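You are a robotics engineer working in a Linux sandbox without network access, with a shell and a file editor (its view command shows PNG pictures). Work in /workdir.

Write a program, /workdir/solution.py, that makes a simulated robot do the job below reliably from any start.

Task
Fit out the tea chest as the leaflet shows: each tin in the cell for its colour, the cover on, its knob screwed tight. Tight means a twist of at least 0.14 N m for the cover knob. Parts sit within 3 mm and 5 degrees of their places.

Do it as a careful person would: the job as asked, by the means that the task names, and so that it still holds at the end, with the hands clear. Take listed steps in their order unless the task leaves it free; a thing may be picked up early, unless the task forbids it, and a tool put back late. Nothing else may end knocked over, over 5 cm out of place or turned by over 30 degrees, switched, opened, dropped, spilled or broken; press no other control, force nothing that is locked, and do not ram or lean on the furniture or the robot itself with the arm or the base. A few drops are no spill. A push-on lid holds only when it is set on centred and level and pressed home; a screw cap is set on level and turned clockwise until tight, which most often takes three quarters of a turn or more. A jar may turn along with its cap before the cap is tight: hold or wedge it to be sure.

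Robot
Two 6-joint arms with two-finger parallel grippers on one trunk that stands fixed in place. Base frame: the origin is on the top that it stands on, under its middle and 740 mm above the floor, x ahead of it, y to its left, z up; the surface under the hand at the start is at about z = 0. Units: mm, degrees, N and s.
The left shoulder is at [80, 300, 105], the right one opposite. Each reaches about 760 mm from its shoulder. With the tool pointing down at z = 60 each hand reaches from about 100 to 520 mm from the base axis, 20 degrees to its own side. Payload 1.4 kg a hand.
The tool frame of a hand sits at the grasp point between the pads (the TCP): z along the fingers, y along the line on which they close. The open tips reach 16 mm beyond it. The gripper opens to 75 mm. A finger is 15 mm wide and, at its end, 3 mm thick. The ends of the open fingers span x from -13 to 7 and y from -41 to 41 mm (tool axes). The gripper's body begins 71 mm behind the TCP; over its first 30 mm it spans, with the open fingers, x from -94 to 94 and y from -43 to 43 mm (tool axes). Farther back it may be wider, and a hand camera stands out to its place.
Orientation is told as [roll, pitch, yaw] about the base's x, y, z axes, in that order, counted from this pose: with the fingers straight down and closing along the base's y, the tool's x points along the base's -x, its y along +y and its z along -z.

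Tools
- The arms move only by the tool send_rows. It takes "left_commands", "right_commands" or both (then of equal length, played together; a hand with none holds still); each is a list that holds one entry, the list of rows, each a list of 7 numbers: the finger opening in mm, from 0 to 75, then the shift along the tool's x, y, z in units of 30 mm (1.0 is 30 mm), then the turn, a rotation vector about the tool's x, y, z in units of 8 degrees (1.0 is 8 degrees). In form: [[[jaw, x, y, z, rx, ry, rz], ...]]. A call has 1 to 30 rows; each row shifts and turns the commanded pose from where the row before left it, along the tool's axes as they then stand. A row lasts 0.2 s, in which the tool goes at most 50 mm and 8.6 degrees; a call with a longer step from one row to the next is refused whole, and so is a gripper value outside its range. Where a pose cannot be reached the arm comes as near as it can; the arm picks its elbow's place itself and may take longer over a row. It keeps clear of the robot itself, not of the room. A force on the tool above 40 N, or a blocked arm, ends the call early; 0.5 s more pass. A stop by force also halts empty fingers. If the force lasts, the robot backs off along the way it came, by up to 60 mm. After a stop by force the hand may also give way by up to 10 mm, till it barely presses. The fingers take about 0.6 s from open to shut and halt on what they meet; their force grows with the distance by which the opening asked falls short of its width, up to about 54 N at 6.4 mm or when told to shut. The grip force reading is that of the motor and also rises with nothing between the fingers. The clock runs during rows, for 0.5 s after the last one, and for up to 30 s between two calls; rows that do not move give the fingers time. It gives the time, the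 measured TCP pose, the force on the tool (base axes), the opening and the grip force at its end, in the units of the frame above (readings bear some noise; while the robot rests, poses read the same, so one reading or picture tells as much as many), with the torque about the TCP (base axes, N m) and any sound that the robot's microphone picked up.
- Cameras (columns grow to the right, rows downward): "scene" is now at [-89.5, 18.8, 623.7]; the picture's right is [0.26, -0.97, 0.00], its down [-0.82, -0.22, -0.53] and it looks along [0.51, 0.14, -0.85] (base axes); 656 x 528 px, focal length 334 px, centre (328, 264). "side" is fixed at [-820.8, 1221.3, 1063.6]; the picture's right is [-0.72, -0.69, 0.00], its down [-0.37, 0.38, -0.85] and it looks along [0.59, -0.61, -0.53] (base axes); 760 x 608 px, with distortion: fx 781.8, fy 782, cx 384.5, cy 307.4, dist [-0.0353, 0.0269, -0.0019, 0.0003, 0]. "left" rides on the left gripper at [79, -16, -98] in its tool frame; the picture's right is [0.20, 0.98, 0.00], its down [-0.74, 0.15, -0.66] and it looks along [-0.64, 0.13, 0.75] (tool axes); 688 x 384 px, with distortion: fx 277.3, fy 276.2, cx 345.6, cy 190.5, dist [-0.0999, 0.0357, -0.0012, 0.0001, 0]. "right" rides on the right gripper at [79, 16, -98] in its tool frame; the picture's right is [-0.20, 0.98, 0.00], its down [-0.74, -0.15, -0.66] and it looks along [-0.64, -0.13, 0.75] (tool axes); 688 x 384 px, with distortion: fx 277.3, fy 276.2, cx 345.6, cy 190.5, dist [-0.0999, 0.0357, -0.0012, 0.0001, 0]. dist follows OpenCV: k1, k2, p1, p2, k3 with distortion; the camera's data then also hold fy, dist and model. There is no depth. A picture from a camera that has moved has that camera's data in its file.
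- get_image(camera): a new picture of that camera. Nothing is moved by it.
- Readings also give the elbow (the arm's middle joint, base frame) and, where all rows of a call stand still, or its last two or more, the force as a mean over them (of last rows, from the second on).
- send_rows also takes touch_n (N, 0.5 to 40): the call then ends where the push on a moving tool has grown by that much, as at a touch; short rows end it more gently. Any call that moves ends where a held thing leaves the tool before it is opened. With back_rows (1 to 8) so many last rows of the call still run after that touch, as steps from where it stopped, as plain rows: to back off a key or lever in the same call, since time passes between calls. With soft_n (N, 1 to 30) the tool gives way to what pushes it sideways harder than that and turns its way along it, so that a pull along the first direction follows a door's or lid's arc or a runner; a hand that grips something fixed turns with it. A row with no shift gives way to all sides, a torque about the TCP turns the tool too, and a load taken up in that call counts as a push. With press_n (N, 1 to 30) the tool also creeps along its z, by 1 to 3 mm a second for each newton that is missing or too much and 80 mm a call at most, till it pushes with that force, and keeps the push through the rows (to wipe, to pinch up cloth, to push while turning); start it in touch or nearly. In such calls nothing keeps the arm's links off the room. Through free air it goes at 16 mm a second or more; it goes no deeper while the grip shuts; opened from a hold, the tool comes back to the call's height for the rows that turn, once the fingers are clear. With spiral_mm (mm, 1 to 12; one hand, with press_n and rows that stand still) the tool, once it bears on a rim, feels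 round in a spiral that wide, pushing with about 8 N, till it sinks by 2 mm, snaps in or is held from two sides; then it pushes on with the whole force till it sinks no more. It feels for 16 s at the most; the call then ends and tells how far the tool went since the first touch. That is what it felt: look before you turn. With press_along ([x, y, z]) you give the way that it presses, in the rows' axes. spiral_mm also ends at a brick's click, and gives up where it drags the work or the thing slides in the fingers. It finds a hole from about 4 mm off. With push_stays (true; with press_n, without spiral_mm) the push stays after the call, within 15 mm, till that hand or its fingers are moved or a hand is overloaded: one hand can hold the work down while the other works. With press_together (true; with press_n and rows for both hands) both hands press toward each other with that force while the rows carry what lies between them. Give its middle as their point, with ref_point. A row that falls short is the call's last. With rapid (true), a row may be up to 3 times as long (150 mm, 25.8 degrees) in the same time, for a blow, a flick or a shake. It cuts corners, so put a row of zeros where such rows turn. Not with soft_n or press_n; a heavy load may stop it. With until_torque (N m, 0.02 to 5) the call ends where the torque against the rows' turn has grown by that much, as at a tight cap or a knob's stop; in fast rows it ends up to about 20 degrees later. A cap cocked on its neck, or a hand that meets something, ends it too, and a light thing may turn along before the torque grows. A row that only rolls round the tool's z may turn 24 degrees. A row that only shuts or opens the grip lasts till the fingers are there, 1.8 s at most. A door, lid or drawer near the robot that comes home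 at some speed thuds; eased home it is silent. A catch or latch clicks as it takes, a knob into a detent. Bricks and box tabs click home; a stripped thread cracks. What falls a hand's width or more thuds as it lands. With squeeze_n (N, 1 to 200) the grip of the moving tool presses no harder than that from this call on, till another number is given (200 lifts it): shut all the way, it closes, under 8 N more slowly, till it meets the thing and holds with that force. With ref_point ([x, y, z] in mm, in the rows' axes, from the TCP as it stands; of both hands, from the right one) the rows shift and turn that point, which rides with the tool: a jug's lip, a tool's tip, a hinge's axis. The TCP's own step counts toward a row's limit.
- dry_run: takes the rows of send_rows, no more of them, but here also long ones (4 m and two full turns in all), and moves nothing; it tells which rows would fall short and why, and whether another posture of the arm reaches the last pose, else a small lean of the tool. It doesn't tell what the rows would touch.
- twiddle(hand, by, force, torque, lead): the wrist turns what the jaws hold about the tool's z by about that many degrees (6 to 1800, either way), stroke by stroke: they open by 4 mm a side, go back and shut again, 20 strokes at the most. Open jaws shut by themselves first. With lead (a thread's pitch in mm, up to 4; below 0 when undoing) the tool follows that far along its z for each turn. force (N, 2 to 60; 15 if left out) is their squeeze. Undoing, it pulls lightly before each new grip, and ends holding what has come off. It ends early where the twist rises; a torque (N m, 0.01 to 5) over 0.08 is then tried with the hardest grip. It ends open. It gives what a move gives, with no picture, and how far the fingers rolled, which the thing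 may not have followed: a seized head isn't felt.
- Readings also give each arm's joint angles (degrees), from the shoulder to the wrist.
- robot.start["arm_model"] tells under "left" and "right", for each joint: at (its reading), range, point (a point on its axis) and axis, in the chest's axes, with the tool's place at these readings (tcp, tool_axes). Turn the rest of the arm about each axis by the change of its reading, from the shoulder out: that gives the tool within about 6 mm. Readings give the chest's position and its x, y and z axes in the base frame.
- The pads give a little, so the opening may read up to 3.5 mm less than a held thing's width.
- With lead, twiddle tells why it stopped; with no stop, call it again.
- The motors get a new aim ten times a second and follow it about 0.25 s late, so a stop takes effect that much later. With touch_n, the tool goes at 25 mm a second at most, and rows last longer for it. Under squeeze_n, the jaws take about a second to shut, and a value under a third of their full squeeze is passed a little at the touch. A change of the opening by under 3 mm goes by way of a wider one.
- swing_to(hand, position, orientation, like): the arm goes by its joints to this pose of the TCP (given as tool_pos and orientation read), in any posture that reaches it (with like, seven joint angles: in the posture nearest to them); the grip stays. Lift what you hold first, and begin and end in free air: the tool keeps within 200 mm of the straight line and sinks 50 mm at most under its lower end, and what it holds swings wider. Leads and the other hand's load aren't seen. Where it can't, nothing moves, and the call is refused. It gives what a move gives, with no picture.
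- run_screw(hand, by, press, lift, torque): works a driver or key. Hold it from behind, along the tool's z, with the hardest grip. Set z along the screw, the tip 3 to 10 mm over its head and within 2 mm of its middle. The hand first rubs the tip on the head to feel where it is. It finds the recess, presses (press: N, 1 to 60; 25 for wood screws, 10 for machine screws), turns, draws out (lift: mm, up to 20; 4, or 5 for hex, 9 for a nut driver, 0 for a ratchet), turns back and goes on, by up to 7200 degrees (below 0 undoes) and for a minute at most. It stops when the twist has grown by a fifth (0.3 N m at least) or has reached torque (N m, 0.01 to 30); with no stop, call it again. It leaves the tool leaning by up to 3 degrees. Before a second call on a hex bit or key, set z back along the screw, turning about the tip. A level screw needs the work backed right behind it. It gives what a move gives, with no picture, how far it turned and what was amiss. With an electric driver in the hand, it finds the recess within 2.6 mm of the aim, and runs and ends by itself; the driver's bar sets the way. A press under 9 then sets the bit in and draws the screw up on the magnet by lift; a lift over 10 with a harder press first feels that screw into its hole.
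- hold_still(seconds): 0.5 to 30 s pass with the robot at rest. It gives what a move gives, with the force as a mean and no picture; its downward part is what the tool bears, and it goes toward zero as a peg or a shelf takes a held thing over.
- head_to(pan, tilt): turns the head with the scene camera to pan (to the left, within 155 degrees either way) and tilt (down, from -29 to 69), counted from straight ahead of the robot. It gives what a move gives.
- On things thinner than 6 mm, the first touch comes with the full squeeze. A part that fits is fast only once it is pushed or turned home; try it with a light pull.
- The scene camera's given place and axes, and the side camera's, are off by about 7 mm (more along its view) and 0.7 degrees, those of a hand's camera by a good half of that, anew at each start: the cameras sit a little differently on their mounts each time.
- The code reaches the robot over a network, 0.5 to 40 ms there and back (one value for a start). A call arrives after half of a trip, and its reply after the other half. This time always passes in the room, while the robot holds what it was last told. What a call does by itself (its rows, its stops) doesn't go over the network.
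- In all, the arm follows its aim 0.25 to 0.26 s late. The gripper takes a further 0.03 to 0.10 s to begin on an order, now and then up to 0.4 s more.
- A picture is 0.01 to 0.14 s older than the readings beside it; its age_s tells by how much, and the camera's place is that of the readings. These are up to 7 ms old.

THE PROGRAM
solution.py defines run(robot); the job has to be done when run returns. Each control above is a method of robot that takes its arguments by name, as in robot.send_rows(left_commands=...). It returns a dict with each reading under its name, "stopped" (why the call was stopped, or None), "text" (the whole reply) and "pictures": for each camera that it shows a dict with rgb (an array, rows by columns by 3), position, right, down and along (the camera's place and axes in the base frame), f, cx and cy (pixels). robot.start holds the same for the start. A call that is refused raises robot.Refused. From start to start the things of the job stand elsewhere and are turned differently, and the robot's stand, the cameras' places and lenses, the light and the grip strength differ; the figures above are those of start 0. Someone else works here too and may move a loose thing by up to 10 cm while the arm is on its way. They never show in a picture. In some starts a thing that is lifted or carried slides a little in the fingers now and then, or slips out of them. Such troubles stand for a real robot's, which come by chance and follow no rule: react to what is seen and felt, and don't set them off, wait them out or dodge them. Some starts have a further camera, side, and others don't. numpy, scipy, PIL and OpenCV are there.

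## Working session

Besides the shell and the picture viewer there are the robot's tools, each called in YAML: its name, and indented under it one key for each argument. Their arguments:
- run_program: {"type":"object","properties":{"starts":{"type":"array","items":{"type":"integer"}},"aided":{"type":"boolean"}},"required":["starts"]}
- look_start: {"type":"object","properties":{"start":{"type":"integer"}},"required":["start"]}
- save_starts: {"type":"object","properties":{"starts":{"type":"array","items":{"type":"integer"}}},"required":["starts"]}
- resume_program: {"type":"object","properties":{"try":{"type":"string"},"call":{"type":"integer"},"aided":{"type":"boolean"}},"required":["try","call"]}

Start 0 reads:
clock: 0.0
left_tool_pos: [397.2, 296.3, 122.9]
left_orientation: [-0.3, 0.3, 0.1]
left_ft_force: [-0.3, 0.2, 0.4]
left_moment: [-0.02, 0.02, 0.01]
left_gripper_width: 75.0
left_gripper_force: 0.1
left_joint angles: [0.4, 24.8, 0.0, 74.7, 80.7, 89.7, 0.5]
left_elbow: [191.1, 299.1, 345.0]
right_tool_pos: [393.1, -295.8, 125.9]
right_orientation: [0.4, 1.7, -0.1]
right_ft_force: [-0.7, -0.3, 0.3]
right_moment: [-0.04, 0.04, -0.01]
right_gripper_width: 75.0
right_gripper_force: 0.1
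right_joint angles: [0.5, 25.3, 0.0, 73.6, 82.8, 89.6, 0.5]
right_elbow: [193.1, -299.0, 343.9]
chest position: [0.1, -0.2, 105.0]
chest axes: [[1.0, 0.0, 0.0], [0.0, 1.0, 0.0], [0.0, 0.0, 1.0]]
head pan, tilt: [14.9, 58.2]
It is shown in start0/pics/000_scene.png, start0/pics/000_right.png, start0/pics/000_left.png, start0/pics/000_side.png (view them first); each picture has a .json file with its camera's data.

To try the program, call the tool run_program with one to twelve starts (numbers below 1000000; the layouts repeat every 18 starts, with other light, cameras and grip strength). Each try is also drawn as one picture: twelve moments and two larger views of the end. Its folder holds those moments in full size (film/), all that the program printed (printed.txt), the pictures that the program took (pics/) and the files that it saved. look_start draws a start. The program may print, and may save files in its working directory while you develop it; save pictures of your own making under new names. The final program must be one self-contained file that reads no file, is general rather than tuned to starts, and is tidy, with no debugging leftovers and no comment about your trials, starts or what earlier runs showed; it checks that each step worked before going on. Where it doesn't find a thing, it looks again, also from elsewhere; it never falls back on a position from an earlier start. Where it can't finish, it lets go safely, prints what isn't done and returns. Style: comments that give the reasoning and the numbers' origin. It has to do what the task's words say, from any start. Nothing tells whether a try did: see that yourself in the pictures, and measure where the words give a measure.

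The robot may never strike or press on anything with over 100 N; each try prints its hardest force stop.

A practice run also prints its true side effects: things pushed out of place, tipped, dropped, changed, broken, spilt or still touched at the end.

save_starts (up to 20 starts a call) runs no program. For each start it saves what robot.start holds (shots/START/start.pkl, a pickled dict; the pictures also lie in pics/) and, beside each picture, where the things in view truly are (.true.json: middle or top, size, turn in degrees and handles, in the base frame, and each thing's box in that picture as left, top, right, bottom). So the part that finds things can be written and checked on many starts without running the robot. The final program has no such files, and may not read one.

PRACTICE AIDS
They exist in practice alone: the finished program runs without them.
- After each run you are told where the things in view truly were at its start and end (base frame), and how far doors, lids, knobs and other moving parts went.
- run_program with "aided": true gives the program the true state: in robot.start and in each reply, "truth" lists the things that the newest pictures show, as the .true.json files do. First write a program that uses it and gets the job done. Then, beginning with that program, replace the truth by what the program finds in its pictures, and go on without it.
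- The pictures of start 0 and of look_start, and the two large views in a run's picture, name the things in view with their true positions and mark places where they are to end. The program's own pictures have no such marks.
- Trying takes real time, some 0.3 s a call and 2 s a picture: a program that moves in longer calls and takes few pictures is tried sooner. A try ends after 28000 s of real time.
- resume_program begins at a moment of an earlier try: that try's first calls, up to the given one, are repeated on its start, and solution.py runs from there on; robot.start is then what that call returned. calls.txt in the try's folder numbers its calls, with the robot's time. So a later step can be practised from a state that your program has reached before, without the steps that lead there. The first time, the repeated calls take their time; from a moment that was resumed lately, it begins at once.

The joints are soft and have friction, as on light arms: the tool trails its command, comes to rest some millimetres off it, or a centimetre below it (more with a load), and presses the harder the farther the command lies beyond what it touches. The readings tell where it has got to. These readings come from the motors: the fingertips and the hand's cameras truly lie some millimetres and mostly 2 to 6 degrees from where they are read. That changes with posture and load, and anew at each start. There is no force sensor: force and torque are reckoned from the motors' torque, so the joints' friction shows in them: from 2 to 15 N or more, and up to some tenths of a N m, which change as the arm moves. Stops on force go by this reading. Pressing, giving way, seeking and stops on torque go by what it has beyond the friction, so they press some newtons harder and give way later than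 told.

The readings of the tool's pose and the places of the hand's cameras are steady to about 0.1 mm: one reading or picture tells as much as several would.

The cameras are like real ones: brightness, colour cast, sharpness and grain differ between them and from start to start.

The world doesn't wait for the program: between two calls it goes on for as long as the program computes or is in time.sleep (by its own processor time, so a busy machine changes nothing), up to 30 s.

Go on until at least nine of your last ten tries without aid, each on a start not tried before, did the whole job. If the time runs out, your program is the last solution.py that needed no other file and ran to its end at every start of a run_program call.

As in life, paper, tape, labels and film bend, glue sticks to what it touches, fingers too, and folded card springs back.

```bash
cd /workdir; ls -laR . | head -50; cat start0/pics/*.json; nproc; python3 -c "import cv2, scipy, numpy; print(cv2.__version__, scipy.__version__, numpy.__version__)"
```

```text
.:
total 16
drwxr-xr-x  4 agent agent 4096 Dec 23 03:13 .
drwxr-xr-x 22 root  root  4096 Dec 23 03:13 ..
drwxr-xr-x  2 agent agent 4096 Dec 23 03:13 pics
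drwxr-xr-x  3 agent agent 4096 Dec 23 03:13 start0

./pics:
total 8
drwxr-xr-x 2 agent agent 4096 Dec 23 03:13 .
drwxr-xr-x 4 agent agent 4096 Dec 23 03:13 ..

./start0:
total 12
drwxr-xr-x 3 agent agent 4096 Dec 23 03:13 .
drwxr-xr-x 4 agent agent 4096 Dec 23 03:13 ..
drwxr-xr-x 2 agent agent 4096 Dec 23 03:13 pics

./start0/pics:
total 1688
drwxr-xr-x 2 agent agent   4096 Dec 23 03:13 .
drwxr-xr-x 3 agent agent   4096 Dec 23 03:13 ..
-rw-r--r-- 1 agent agent    273 Jan  1  1970 000_left.json
-rw-r--r-- 1 agent agent 319895 Jan  1  1970 000_left.png
-rw-r--r-- 1 agent agent    274 Jan  1  1970 000_right.json
-rw-r--r-- 1 agent agent 265813 Jan  1  1970 000_right.png
-rw-r--r-- 1 agent agent    193 Jan  1  1970 000_scene.json
-rw-r--r-- 1 agent agent 474141 Jan  1  1970 000_scene.png
-rw-r--r-- 1 agent agent    276 Jan  1  1970 000_side.json
-rw-r--r-- 1 agent agent 636252 Jan  1  1970 000_side.png
{"position": [319.8, 279.8, 222.2], "right": [-0.205, 0.9788, -0.0045], "down": [0.7414, 0.1583, 0.6522], "along": [0.6391, 0.1303, -0.758], "f": 277.3, "cx": 345.6, "cy": 190.5, "fy": 276.2, "dist": [-0.0999, 0.0357, -0.0012, 0.0001, 0], "model": "radial", "age_s": 0.026}{"position": [317.3, -279.8, 225.9], "right": [0.204, 0.979, 0.0005], "down": [0.7574, -0.1581, 0.6335], "along": [0.6203, -0.1288, -0.7737], "f": 277.3, "cx": 345.6, "cy": 190.5, "fy": 276.2, "dist": [-0.0999, 0.0357, -0.0012, 0.0001, 0], "model": "radial", "age_s": 0.015}{"position": [-89.5, 18.8, 623.7], "right": [0.2567, -0.9665, 0.0], "down": [-0.8217, -0.2183, -0.5265], "along": [0.5088, 0.1352, -0.8502], "f": 333.5, "cx": 328.0, "cy": 264.0, "age_s": 0.05}{"position": [-820.8, 1221.3, 1063.6], "right": [-0.719, -0.695, 0.0], "down": [-0.3698, 0.3826, -0.8467], "along": [0.5885, -0.6087, -0.5321], "f":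 781.8, "cx": 384.5, "cy": 307.4, "fy": 782.0, "dist": [-0.0353, 0.0269, -0.0019, 0.0003, 0], "model": "radial", "age_s": 0.019}2
4.12.0 1.16.1 2.3.5
```

View /workdir/start0/pics/000_scene.png

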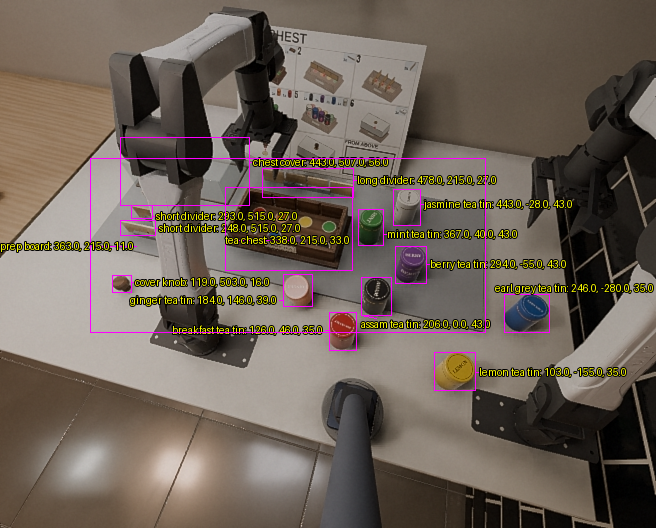

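View /workdir/start0/pics/000_right.png

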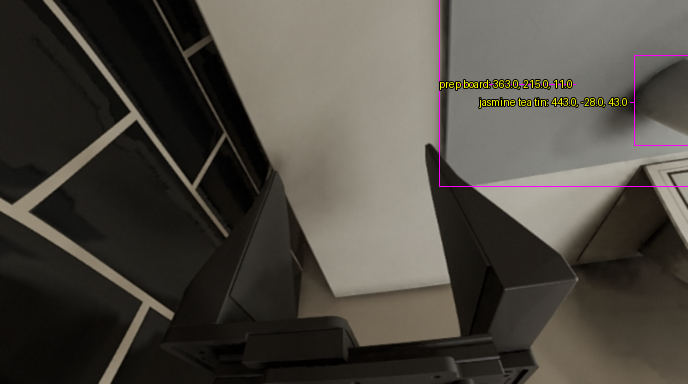

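View /workdir/start0/pics/000_left.png

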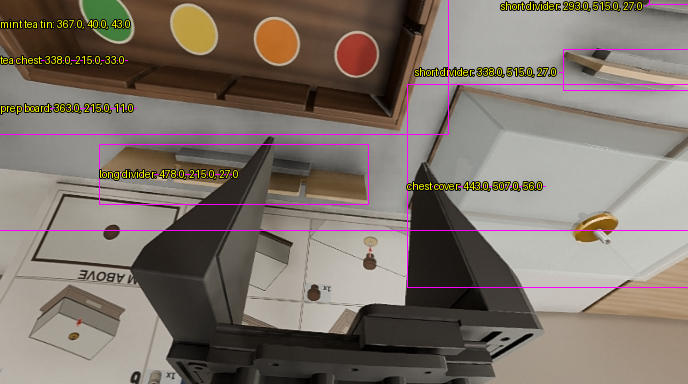

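View /workdir/start0/pics/000_side.png

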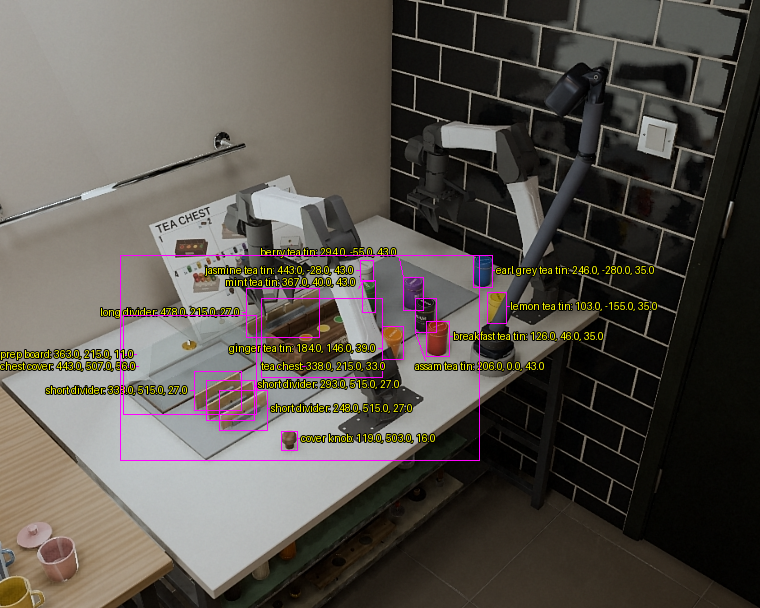

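save_starts:
  starts: [0,1,2,3,4,5,6,7,8,9,10,11,12,13,14,15,16,17]

```text
shots/0: start.pkl, pics/000_scene.true.json, pics/000_right.true.json, pics/000_left.true.json, pics/000_side.true.json
shots/1: start.pkl, pics/000_scene.true.json, pics/000_right.true.json, pics/000_left.true.json, pics/000_side.true.json
shots/2: start.pkl, pics/000_scene.true.json, pics/000_right.true.json, pics/000_left.true.json, pics/000_side.true.json
shots/3: start.pkl, pics/000_scene.true.json, pics/000_right.true.json, pics/000_left.true.json, pics/000_side.true.json
shots/4: start.pkl, pics/000_scene.true.json, pics/000_right.true.json, pics/000_left.true.json, pics/000_side.true.json
shots/5: start.pkl, pics/000_scene.true.json, pics/000_right.true.json, pics/000_left.true.json, pics/000_side.true.json
shots/6: start.pkl, pics/000_scene.true.json, pics/000_right.true.json, pics/000_left.true.json, pics/000_side.true.json
shots/7: start.pkl, pics/000_scene.true.json, pics/000_right.true.json, pics/000_left.true.json, pics/000_side.true.json
shots/8: start.pkl, pics/000_scene.true.json, pics/000_right.true.json, pics/000_left.true.json, pics/000_side.true.json
shots/9: start.pkl, pics/000_scene.true.json, pics/000_right.true.json, pics/000_left.true.json, pics/000_side.true.json
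shots/10: start.pkl, pics/000_scene.true.json, pics/000_right.true.json, pics/000_left.true.json, pics/000_side.true.json
shots/11: start.pkl, pics/000_scene.true.json, pics/000_right.true.json, pics/000_left.true.json, pics/000_side.true.json
shots/12: start.pkl, pics/000_scene.true.json, pics/000_right.true.json, pics/000_left.true.json, pics/000_side.true.json
shots/13: start.pkl, pics/000_scene.true.json, pics/000_right.true.json, pics/000_left.true.json, pics/000_side.true.json
shots/14: start.pkl, pics/000_scene.true.json, pics/000_right.true.json, pics/000_left.true.json, pics/000_side.true.json
shots/15: start.pkl, pics/000_scene.true.json, pics/000_right.true.json, pics/000_left.true.json, pics/000_side.true.json
shots/16: start.pkl, pics/000_scene.true.json, pics/000_right.true.json, pics/000_left.true.json, pics/000_side.true.json
shots/17: start.pkl, pics/000_scene.true.json, pics/000_right.true.json, pics/000_left.true.json, pics/000_side.true.json
```

```bash
cd /workdir; ls -R shots/0; python3 -c "
import json
for c in ['scene','side','left','right']:
    print(c)
    d=json.load(open('shots/0/pics/000_%s.true.json'%c))
    if isinstance(d,dict):
        for k,v in d.items():
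            if isinstance(v,list):
                print(k)
                for t in v: print('  ',t)
            else: print(k,v)
    else:
        for t in d: print('  ',t)
import pickle
s=pickle.load(open('shots/0/start.pkl','rb'))
for k,v in s.items():
    if k=='pictures':
        for c,p in v.items(): print(c,{a:(b if a!='rgb' else b.shape) for a,b in p.items()})
    else: print(k,v)
"
```

```text
shots/0:
pics
start.pkl

shots/0/pics:
000_left.json
000_left.png
000_left.true.json
000_right.json
000_right.png
000_right.true.json
000_scene.json
000_scene.png
000_scene.true.json
000_side.json
000_side.png
000_side.true.json
scene
time_s 0.0
things
   {'name': 'long divider', 'centre': [478.0, 215.0, 27.0], 'size': [227.0, 4.0, 38.0], 'yaw': -90.0, 'tilt': 0, 'foot_top_z': [8.0, 46.0], 'box': [262, 168, 353, 197]}
   {'name': 'short divider', 'centre': [248.0, 515.0, 27.0], 'size': [115.0, 4.0, 38.0], 'yaw': -90.0, 'tilt': 0, 'foot_top_z': [8.0, 46.0], 'box': [120, 220, 155, 235]}
   {'name': 'short divider', 'centre': [293.0, 515.0, 27.0], 'size': [115.0, 4.0, 38.0], 'yaw': -90.0, 'tilt': 0, 'foot_top_z': [8.0, 46.0], 'box': [131, 205, 152, 218]}
   {'name': 'short divider', 'centre': [338.0, 515.0, 27.0], 'size': [115.0, 4.0, 38.0], 'yaw': -90.0, 'tilt': 0, 'foot_top_z': [8.0, 46.0]}
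   {'name': 'breakfast tea tin', 'centre': [126.0, 46.0, 35.0], 'size': [48.0, 48.0, 70.0], 'yaw': 77.0, 'tilt': 0, 'foot_top_z': [0.0, 70.0], 'box': [329, 312, 356, 350]}
   {'name': 'ginger tea tin', 'centre': [184.0, 146.0, 39.0], 'size': [48.0, 48.0, 70.0], 'yaw': 102.0, 'tilt': 14, 'foot_top_z': [-1.0, 80.0], 'box': [283, 274, 312, 306]}
   {'name': 'lemon tea tin', 'centre': [103.0, -155.0, 35.0], 'size': [48.0, 48.0, 70.0], 'yaw': -39.0, 'tilt': 0, 'foot_top_z': [0.0, 70.0], 'box': [434, 352, 475, 390]}
   {'name': 'mint tea tin', 'centre': [367.0, 40.0, 43.0], 'size': [48.0, 48.0, 70.0], 'yaw': 157.0, 'tilt': 0, 'foot_top_z': [8.0, 78.0], 'box': [358, 209, 383, 245]}
   {'name': 'jasmine tea tin', 'centre': [443.0, -28.0, 43.0], 'size': [48.0, 48.0, 70.0], 'yaw': -178.0, 'tilt': 0, 'foot_top_z': [8.0, 78.0], 'box': [393, 189, 420, 225]}
   {'name': 'earl grey tea tin', 'centre': [246.0, -280.0, 35.0], 'size': [48.0, 48.0, 70.0], 'yaw': 57.0, 'tilt': 0, 'foot_top_z': [0.0, 70.0], 'box': [504, 294, 549, 332]}
   {'name': 'berry tea tin', 'centre': [294.0, -55.0, 43.0], 'size': [48.0, 48.0, 70.0], 'yaw': -80.0, 'tilt': 0, 'foot_top_z': [8.0, 78.0], 'box': [395, 246, 426, 283]}
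   {'name': 'assam tea tin', 'centre': [206.0, 0.0, 43.0], 'size': [48.0, 48.0, 70.0], 'yaw': 179.0, 'tilt': 0, 'foot_top_z': [8.0, 78.0], 'box': [361, 277, 391, 315]}
   {'name': 'chest cover', 'centre': [443.0, 507.0, 56.0], 'size': [247.0, 135.0, 95.0], 'yaw': -90.0, 'tilt': 0, 'foot_top_z': [8.0, 103.0], 'box': [120, 137, 249, 205]}
   {'name': 'cover knob', 'centre': [119.0, 503.0, 16.0], 'size': [30.0, 30.0, 32.0], 'yaw': -10.0, 'tilt': 0, 'foot_top_z': [0.0, 32.0], 'box': [112, 275, 131, 292]}
   {'name': 'tea chest', 'centre': [338.0, 215.0, 33.0], 'size': [256.0, 144.0, 50.0], 'yaw': -90.0, 'tilt': 0, 'foot_top_z': [8.0, 58.0], 'box': [225, 187, 352, 270]}
   {'name': 'prep board', 'centre': [363.0, 215.0, 11.0], 'size': [860.0, 320.0, 22.0], 'yaw': -90.0, 'tilt': 0, 'foot_top_z': [0.0, 22.0], 'box': [90, 158, 485, 332]}
side
time_s 0.0
things
   {'name': 'long divider', 'centre': [478.0, 215.0, 27.0], 'size': [227.0, 4.0, 38.0], 'yaw': -90.0, 'tilt': 0, 'foot_top_z': [8.0, 46.0], 'box': [246, 288, 319, 337]}
   {'name': 'short divider', 'centre': [248.0, 515.0, 27.0], 'size': [115.0, 4.0, 38.0], 'yaw': -90.0, 'tilt': 0, 'foot_top_z': [8.0, 46.0], 'box': [219, 390, 267, 430]}
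   {'name': 'short divider', 'centre': [293.0, 515.0, 27.0], 'size': [115.0, 4.0, 38.0], 'yaw': -90.0, 'tilt': 0, 'foot_top_z': [8.0, 46.0], 'box': [206, 380, 254, 420]}
   {'name': 'short divider', 'centre': [338.0, 515.0, 27.0], 'size': [115.0, 4.0, 38.0], 'yaw': -90.0, 'tilt': 0, 'foot_top_z': [8.0, 46.0], 'box': [194, 371, 241, 410]}
   {'name': 'breakfast tea tin', 'centre': [126.0, 46.0, 35.0], 'size': [48.0, 48.0, 70.0], 'yaw': 77.0, 'tilt': 0, 'foot_top_z': [0.0, 70.0], 'box': [426, 321, 449, 356]}
   {'name': 'ginger tea tin', 'centre': [184.0, 146.0, 39.0], 'size': [48.0, 48.0, 70.0], 'yaw': 102.0, 'tilt': 14, 'foot_top_z': [-1.0, 80.0], 'box': [382, 326, 403, 359]}
   {'name': 'lemon tea tin', 'centre': [103.0, -155.0, 35.0], 'size': [48.0, 48.0, 70.0], 'yaw': -39.0, 'tilt': 0, 'foot_top_z': [0.0, 70.0], 'box': [487, 292, 506, 323]}
   {'name': 'mint tea tin', 'centre': [367.0, 40.0, 43.0], 'size': [48.0, 48.0, 70.0], 'yaw': 157.0, 'tilt': 0, 'foot_top_z': [8.0, 78.0], 'box': [362, 280, 375, 312]}
   {'name': 'jasmine tea tin', 'centre': [443.0, -28.0, 43.0], 'size': [48.0, 48.0, 70.0], 'yaw': -178.0, 'tilt': 0, 'foot_top_z': [8.0, 78.0], 'box': [360, 260, 373, 281]}
   {'name': 'earl grey tea tin', 'centre': [246.0, -280.0, 35.0], 'size': [48.0, 48.0, 70.0], 'yaw': 57.0, 'tilt': 0, 'foot_top_z': [0.0, 70.0], 'box': [473, 255, 492, 287]}
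   {'name': 'berry tea tin', 'centre': [294.0, -55.0, 43.0], 'size': [48.0, 48.0, 70.0], 'yaw': -80.0, 'tilt': 0, 'foot_top_z': [8.0, 78.0], 'box': [403, 277, 423, 310]}
   {'name': 'assam tea tin', 'centre': [206.0, 0.0, 43.0], 'size': [48.0, 48.0, 70.0], 'yaw': 179.0, 'tilt': 0, 'foot_top_z': [8.0, 78.0], 'box': [415, 298, 436, 332]}
   {'name': 'chest cover', 'centre': [443.0, 507.0, 56.0], 'size': [247.0, 135.0, 95.0], 'yaw': -90.0, 'tilt': 0, 'foot_top_z': [8.0, 103.0], 'box': [123, 315, 256, 414]}
   {'name': 'cover knob', 'centre': [119.0, 503.0, 16.0], 'size': [30.0, 30.0, 32.0], 'yaw': -10.0, 'tilt': 0, 'foot_top_z': [0.0, 32.0], 'box': [281, 431, 297, 450]}
   {'name': 'tea chest', 'centre': [338.0, 215.0, 33.0], 'size': [256.0, 144.0, 50.0], 'yaw': -90.0, 'tilt': 0, 'foot_top_z': [8.0, 58.0], 'box': [261, 298, 382, 377]}
   {'name': 'prep board', 'centre': [363.0, 215.0, 11.0], 'size': [860.0, 320.0, 22.0], 'yaw': -90.0, 'tilt': 0, 'foot_top_z': [0.0, 22.0], 'box': [120, 255, 479, 460]}
left
time_s 0.0
things
   {'name': 'long divider', 'centre': [478.0, 215.0, 27.0], 'size': [227.0, 4.0, 38.0], 'yaw': -90.0, 'tilt': 0, 'foot_top_z': [8.0, 46.0], 'box': [99, 144, 368, 204]}
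   {'name': 'short divider', 'centre': [248.0, 515.0, 27.0], 'size': [115.0, 4.0, 38.0], 'yaw': -90.0, 'tilt': 0, 'foot_top_z': [8.0, 46.0]}
   {'name': 'short divider', 'centre': [293.0, 515.0, 27.0], 'size': [115.0, 4.0, 38.0], 'yaw': -90.0, 'tilt': 0, 'foot_top_z': [8.0, 46.0], 'box': [649, -15, 716, 4]}
   {'name': 'short divider', 'centre': [338.0, 515.0, 27.0], 'size': [115.0, 4.0, 38.0], 'yaw': -90.0, 'tilt': 0, 'foot_top_z': [8.0, 46.0], 'box': [563, 49, 708, 90]}
   {'name': 'breakfast tea tin', 'centre': [126.0, 46.0, 35.0], 'size': [48.0, 48.0, 70.0], 'yaw': 77.0, 'tilt': 0, 'foot_top_z': [0.0, 70.0]}
   {'name': 'ginger tea tin', 'centre': [184.0, 146.0, 39.0], 'size': [48.0, 48.0, 70.0], 'yaw': 102.0, 'tilt': 14, 'foot_top_z': [-1.0, 80.0]}
   {'name': 'lemon tea tin', 'centre': [103.0, -155.0, 35.0], 'size': [48.0, 48.0, 70.0], 'yaw': -39.0, 'tilt': 0, 'foot_top_z': [0.0, 70.0]}
   {'name': 'mint tea tin', 'centre': [367.0, 40.0, 43.0], 'size': [48.0, 48.0, 70.0], 'yaw': 157.0, 'tilt': 0, 'foot_top_z': [8.0, 78.0], 'box': [-20, 18, -11, 29]}
   {'name': 'jasmine tea tin', 'centre': [443.0, -28.0, 43.0], 'size': [48.0, 48.0, 70.0], 'yaw': -178.0, 'tilt': 0, 'foot_top_z': [8.0, 78.0]}
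   {'name': 'earl grey tea tin', 'centre': [246.0, -280.0, 35.0], 'size': [48.0, 48.0, 70.0], 'yaw': 57.0, 'tilt': 0, 'foot_top_z': [0.0, 70.0]}
   {'name': 'berry tea tin', 'centre': [294.0, -55.0, 43.0], 'size': [48.0, 48.0, 70.0], 'yaw': -80.0, 'tilt': 0, 'foot_top_z': [8.0, 78.0]}
   {'name': 'assam tea tin', 'centre': [206.0, 0.0, 43.0], 'size': [48.0, 48.0, 70.0], 'yaw': 179.0, 'tilt': 0, 'foot_top_z': [8.0, 78.0]}
   {'name': 'chest cover', 'centre': [443.0, 507.0, 56.0], 'size': [247.0, 135.0, 95.0], 'yaw': -90.0, 'tilt': 0, 'foot_top_z': [8.0, 103.0], 'box': [407, 84, 706, 287]}
   {'name': 'cover knob', 'centre': [119.0, 503.0, 16.0], 'size': [30.0, 30.0, 32.0], 'yaw': -10.0, 'tilt': 0, 'foot_top_z': [0.0, 32.0]}
   {'name': 'tea chest', 'centre': [338.0, 215.0, 33.0], 'size': [256.0, 144.0, 50.0], 'yaw': -90.0, 'tilt': 0, 'foot_top_z': [8.0, 58.0], 'box': [-24, -15, 448, 134]}
   {'name': 'prep board', 'centre': [363.0, 215.0, 11.0], 'size': [860.0, 320.0, 22.0], 'yaw': -90.0, 'tilt': 0, 'foot_top_z': [0.0, 22.0], 'box': [-24, -15, 716, 230]}
right
time_s 0.0
things
   {'name': 'long divider', 'centre': [478.0, 215.0, 27.0], 'size': [227.0, 4.0, 38.0], 'yaw': -90.0, 'tilt': 0, 'foot_top_z': [8.0, 46.0]}
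   {'name': 'short divider', 'centre': [248.0, 515.0, 27.0], 'size': [115.0, 4.0, 38.0], 'yaw': -90.0, 'tilt': 0, 'foot_top_z': [8.0, 46.0]}
   {'name': 'short divider', 'centre': [293.0, 515.0, 27.0], 'size': [115.0, 4.0, 38.0], 'yaw': -90.0, 'tilt': 0, 'foot_top_z': [8.0, 46.0]}
   {'name': 'short divider', 'centre': [338.0, 515.0, 27.0], 'size': [115.0, 4.0, 38.0], 'yaw': -90.0, 'tilt': 0, 'foot_top_z': [8.0, 46.0]}
   {'name': 'breakfast tea tin', 'centre': [126.0, 46.0, 35.0], 'size': [48.0, 48.0, 70.0], 'yaw': 77.0, 'tilt': 0, 'foot_top_z': [0.0, 70.0]}
   {'name': 'ginger tea tin', 'centre': [184.0, 146.0, 39.0], 'size': [48.0, 48.0, 70.0], 'yaw': 102.0, 'tilt': 14, 'foot_top_z': [-1.0, 80.0]}
   {'name': 'lemon tea tin', 'centre': [103.0, -155.0, 35.0], 'size': [48.0, 48.0, 70.0], 'yaw': -39.0, 'tilt': 0, 'foot_top_z': [0.0, 70.0]}
   {'name': 'mint tea tin', 'centre': [367.0, 40.0, 43.0], 'size': [48.0, 48.0, 70.0], 'yaw': 157.0, 'tilt': 0, 'foot_top_z': [8.0, 78.0]}
   {'name': 'jasmine tea tin', 'centre': [443.0, -28.0, 43.0], 'size': [48.0, 48.0, 70.0], 'yaw': -178.0, 'tilt': 0, 'foot_top_z': [8.0, 78.0], 'box': [634, 55, 708, 145]}
   {'name': 'earl grey tea tin', 'centre': [246.0, -280.0, 35.0], 'size': [48.0, 48.0, 70.0], 'yaw': 57.0, 'tilt': 0, 'foot_top_z': [0.0, 70.0]}
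   {'name': 'berry tea tin', 'centre': [294.0, -55.0, 43.0], 'size': [48.0, 48.0, 70.0], 'yaw': -80.0, 'tilt': 0, 'foot_top_z': [8.0, 78.0]}
   {'name': 'assam tea tin', 'centre': [206.0, 0.0, 43.0], 'size': [48.0, 48.0, 70.0], 'yaw': 179.0, 'tilt': 0, 'foot_top_z': [8.0, 78.0]}
   {'name': 'chest cover', 'centre': [443.0, 507.0, 56.0], 'size': [247.0, 135.0, 95.0], 'yaw': -90.0, 'tilt': 0, 'foot_top_z': [8.0, 103.0]}
   {'name': 'cover knob', 'centre': [119.0, 503.0, 16.0], 'size': [30.0, 30.0, 32.0], 'yaw': -10.0, 'tilt': 0, 'foot_top_z': [0.0, 32.0]}
   {'name': 'tea chest', 'centre': [338.0, 215.0, 33.0], 'size': [256.0, 144.0, 50.0], 'yaw': -90.0, 'tilt': 0, 'foot_top_z': [8.0, 58.0]}
   {'name': 'prep board', 'centre': [363.0, 215.0, 11.0], 'size': [860.0, 320.0, 22.0], 'yaw': -90.0, 'tilt': 0, 'foot_top_z': [0.0, 22.0], 'box': [439, -15, 716, 186]}
stopped None
text clock: 0.0
left_tool_pos: [397.2, 296.3, 122.9]
left_orientation: [-0.3, 0.3, 0.1]
left_ft_force: [-0.3, 0.2, 0.4]
left_moment: [-0.02, 0.02, 0.01]
left_gripper_width: 75.0
left_gripper_force: 0.1
left_joint angles: [0.4, 24.8, 0.0, 74.7, 80.7, 89.7, 0.5]
left_elbow: [191.1, 299.1, 345.0]
right_tool_pos: [393.1, -295.8, 125.9]
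right_orientation: [0.4, 1.7, -0.1]
right_ft_force: [-0.7, -0.3, 0.3]
right_moment: [-0.04, 0.04, -0.01]
right_gripper_width: 75.0
right_gripper_force: 0.1
right_joint angles: [0.5, 25.3, 0.0, 73.6, 82.8, 89.6, 0.5]
right_elbow: [193.1, -299.0, 343.9]
chest position: [0.1, -0.2, 105.0]
chest axes: [[1.0, 0.0, 0.0], [0.0, 1.0, 0.0], [0.0, 0.0, 1.0]]
head pan, tilt: [14.9, 58.2]
clock 0.0
left_tool_pos [397.2, 296.3, 122.9]
left_orientation [-0.3, 0.3, 0.1]
left_ft_force [-0.3, 0.2, 0.4]
left_moment [-0.02, 0.02, 0.01]
left_gripper_width 75.0
left_gripper_force 0.1
left_joint angles [0.4, 24.8, 0.0, 74.7, 80.7, 89.7, 0.5]
left_elbow [191.1, 299.1, 345.0]
right_tool_pos [393.1, -295.8, 125.9]
right_orientation [0.4, 1.7, -0.1]
right_ft_force [-0.7, -0.3, 0.3]
right_moment [-0.04, 0.04, -0.01]
right_gripper_width 75.0
right_gripper_force 0.1
right_joint angles [0.5, 25.3, 0.0, 73.6, 82.8, 89.6, 0.5]
right_elbow [193.1, -299.0, 343.9]
chest position [0.1, -0.2, 105.0]
chest axes [[1.0, 0.0, 0.0], [0.0, 1.0, 0.0], [0.0, 0.0, 1.0]]
head pan, tilt [14.9, 58.2]
scene {'position': array([-89.5,  18.8, 623.7]), 'right': array([ 0.2567, -0.9665,  0.    ]), 'down': array([-0.8217, -0.2183, -0.5265]), 'along': array([ 0.5088,  0.1352, -0.8502]), 'f': 333.5, 'cx': 328.0, 'cy': 264.0, 'age_s': 0.05, 'rgb': (528, 656, 3)}
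right {'position': array([ 317.3, -279.8,  225.9]), 'right': array([2.04e-01, 9.79e-01, 5.00e-04]), 'down': array([ 0.7574, -0.1581,  0.6335]), 'along': array([ 0.6203, -0.1288, -0.7737]), 'f': 277.3, 'cx': 345.6, 'cy': 190.5, 'fy': 276.2, 'dist': array([-0.0999,  0.0357, -0.0012,  0.0001,  0.    ]), 'model': 'radial', 'age_s': 0.015, 'rgb': (384, 688, 3)}
left {'position': array([319.8, 279.8, 222.2]), 'right': array([-0.205 ,  0.9788, -0.0045]), 'down': array([0.7414, 0.1583, 0.6522]), 'along': array([ 0.6391,  0.1303, -0.758 ]), 'f': 277.3, 'cx': 345.6, 'cy': 190.5, 'fy': 276.2, 'dist': array([-0.0999,  0.0357, -0.0012,  0.0001,  0.    ]), 'model': 'radial', 'age_s': 0.026, 'rgb': (384, 688, 3)}
side {'position': array([-820.8, 1221.3, 1063.6]), 'right': array([-0.719, -0.695,  0.   ]), 'down': array([-0.3698,  0.3826, -0.8467]), 'along': array([ 0.5885, -0.6087, -0.5321]), 'f': 781.8, 'cx': 384.5, 'cy': 307.4, 'fy': 782.0, 'dist': array([-0.0353,  0.0269, -0.0019,  0.0003,  0.    ]), 'model': 'radial', 'age_s': 0.019, 'rgb': (608, 760, 3)}
arm_model {'left': {'at': [0.43, 24.84, 0.0, 74.72, 80.74, 89.7, 0.54], 'range': [[-148.0, 173.0], [-88.0, 118.0], [0.0, 0.0], [2.0, 175.0], [-88.0, 88.0], [2.0, 178.0], [-118.0, 118.0]], 'point': [[60.0, 300.0, -40.9], [80.0, 299.8, 0.0], [80.0, 299.8, 0.0], [190.9, 299.0, 239.6], [442.5, 297.1, 258.1], [481.6, 296.8, 183.9], [441.9, 297.0, 148.8]], 'axis': [[0.0, 0.0, -1.0], [0.0075, 1.0, 0.0], [0.0, 0.0, 0.0], [0.0075, 1.0, 0.0], [0.0075, 1.0, 0.0], [1.0, -0.0075, -0.0053], [0.0053, 0.0053, 1.0]], 'slides': [False, False, False, False, False, False, False], 'tcp': [397.2, 296.2, 18.0], 'tool_axes': [[-1.0, -0.0019, 0.0053], [-0.002, 1.0, -0.0053], [-0.0053, -0.0053, -1.0]]}, 'right': {'at': [0.46, 25.33, 0.0, 73.6, 82.78, 89.58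, 0.53], 'range': [[-148.0, 173.0], [-88.0, 118.0], [0.0, 0.0], [2.0, 175.0], [-88.0, 88.0], [2.0, 178.0], [-118.0, 118.0]], 'point': [[60.0, -300.0, -40.9], [80.0, -299.8, 0.0], [80.0, -299.8, 0.0], [193.0, -298.9, 238.6], [444.3, -296.9, 259.9], [481.6, -296.6, 184.7], [441.0, -296.7, 150.6]], 'axis': [[0.0, 0.0, 1.0], [-0.008, 1.0, 0.0], [0.0, 0.0, 0.0], [-0.008, 1.0, 0.0], [-0.008, 1.0, 0.0], [-0.9995, -0.008, 0.03], [-0.0301, 0.0071, -0.9995]], 'slides': [False, False, False, False, False, False, False], 'tcp': [393.1, -295.7, 21.0], 'tool_axes': [[-0.9995, 0.0013, 0.0301], [0.0015, 1.0, 0.007], [-0.0301, 0.0071, -0.9995]]}}
```

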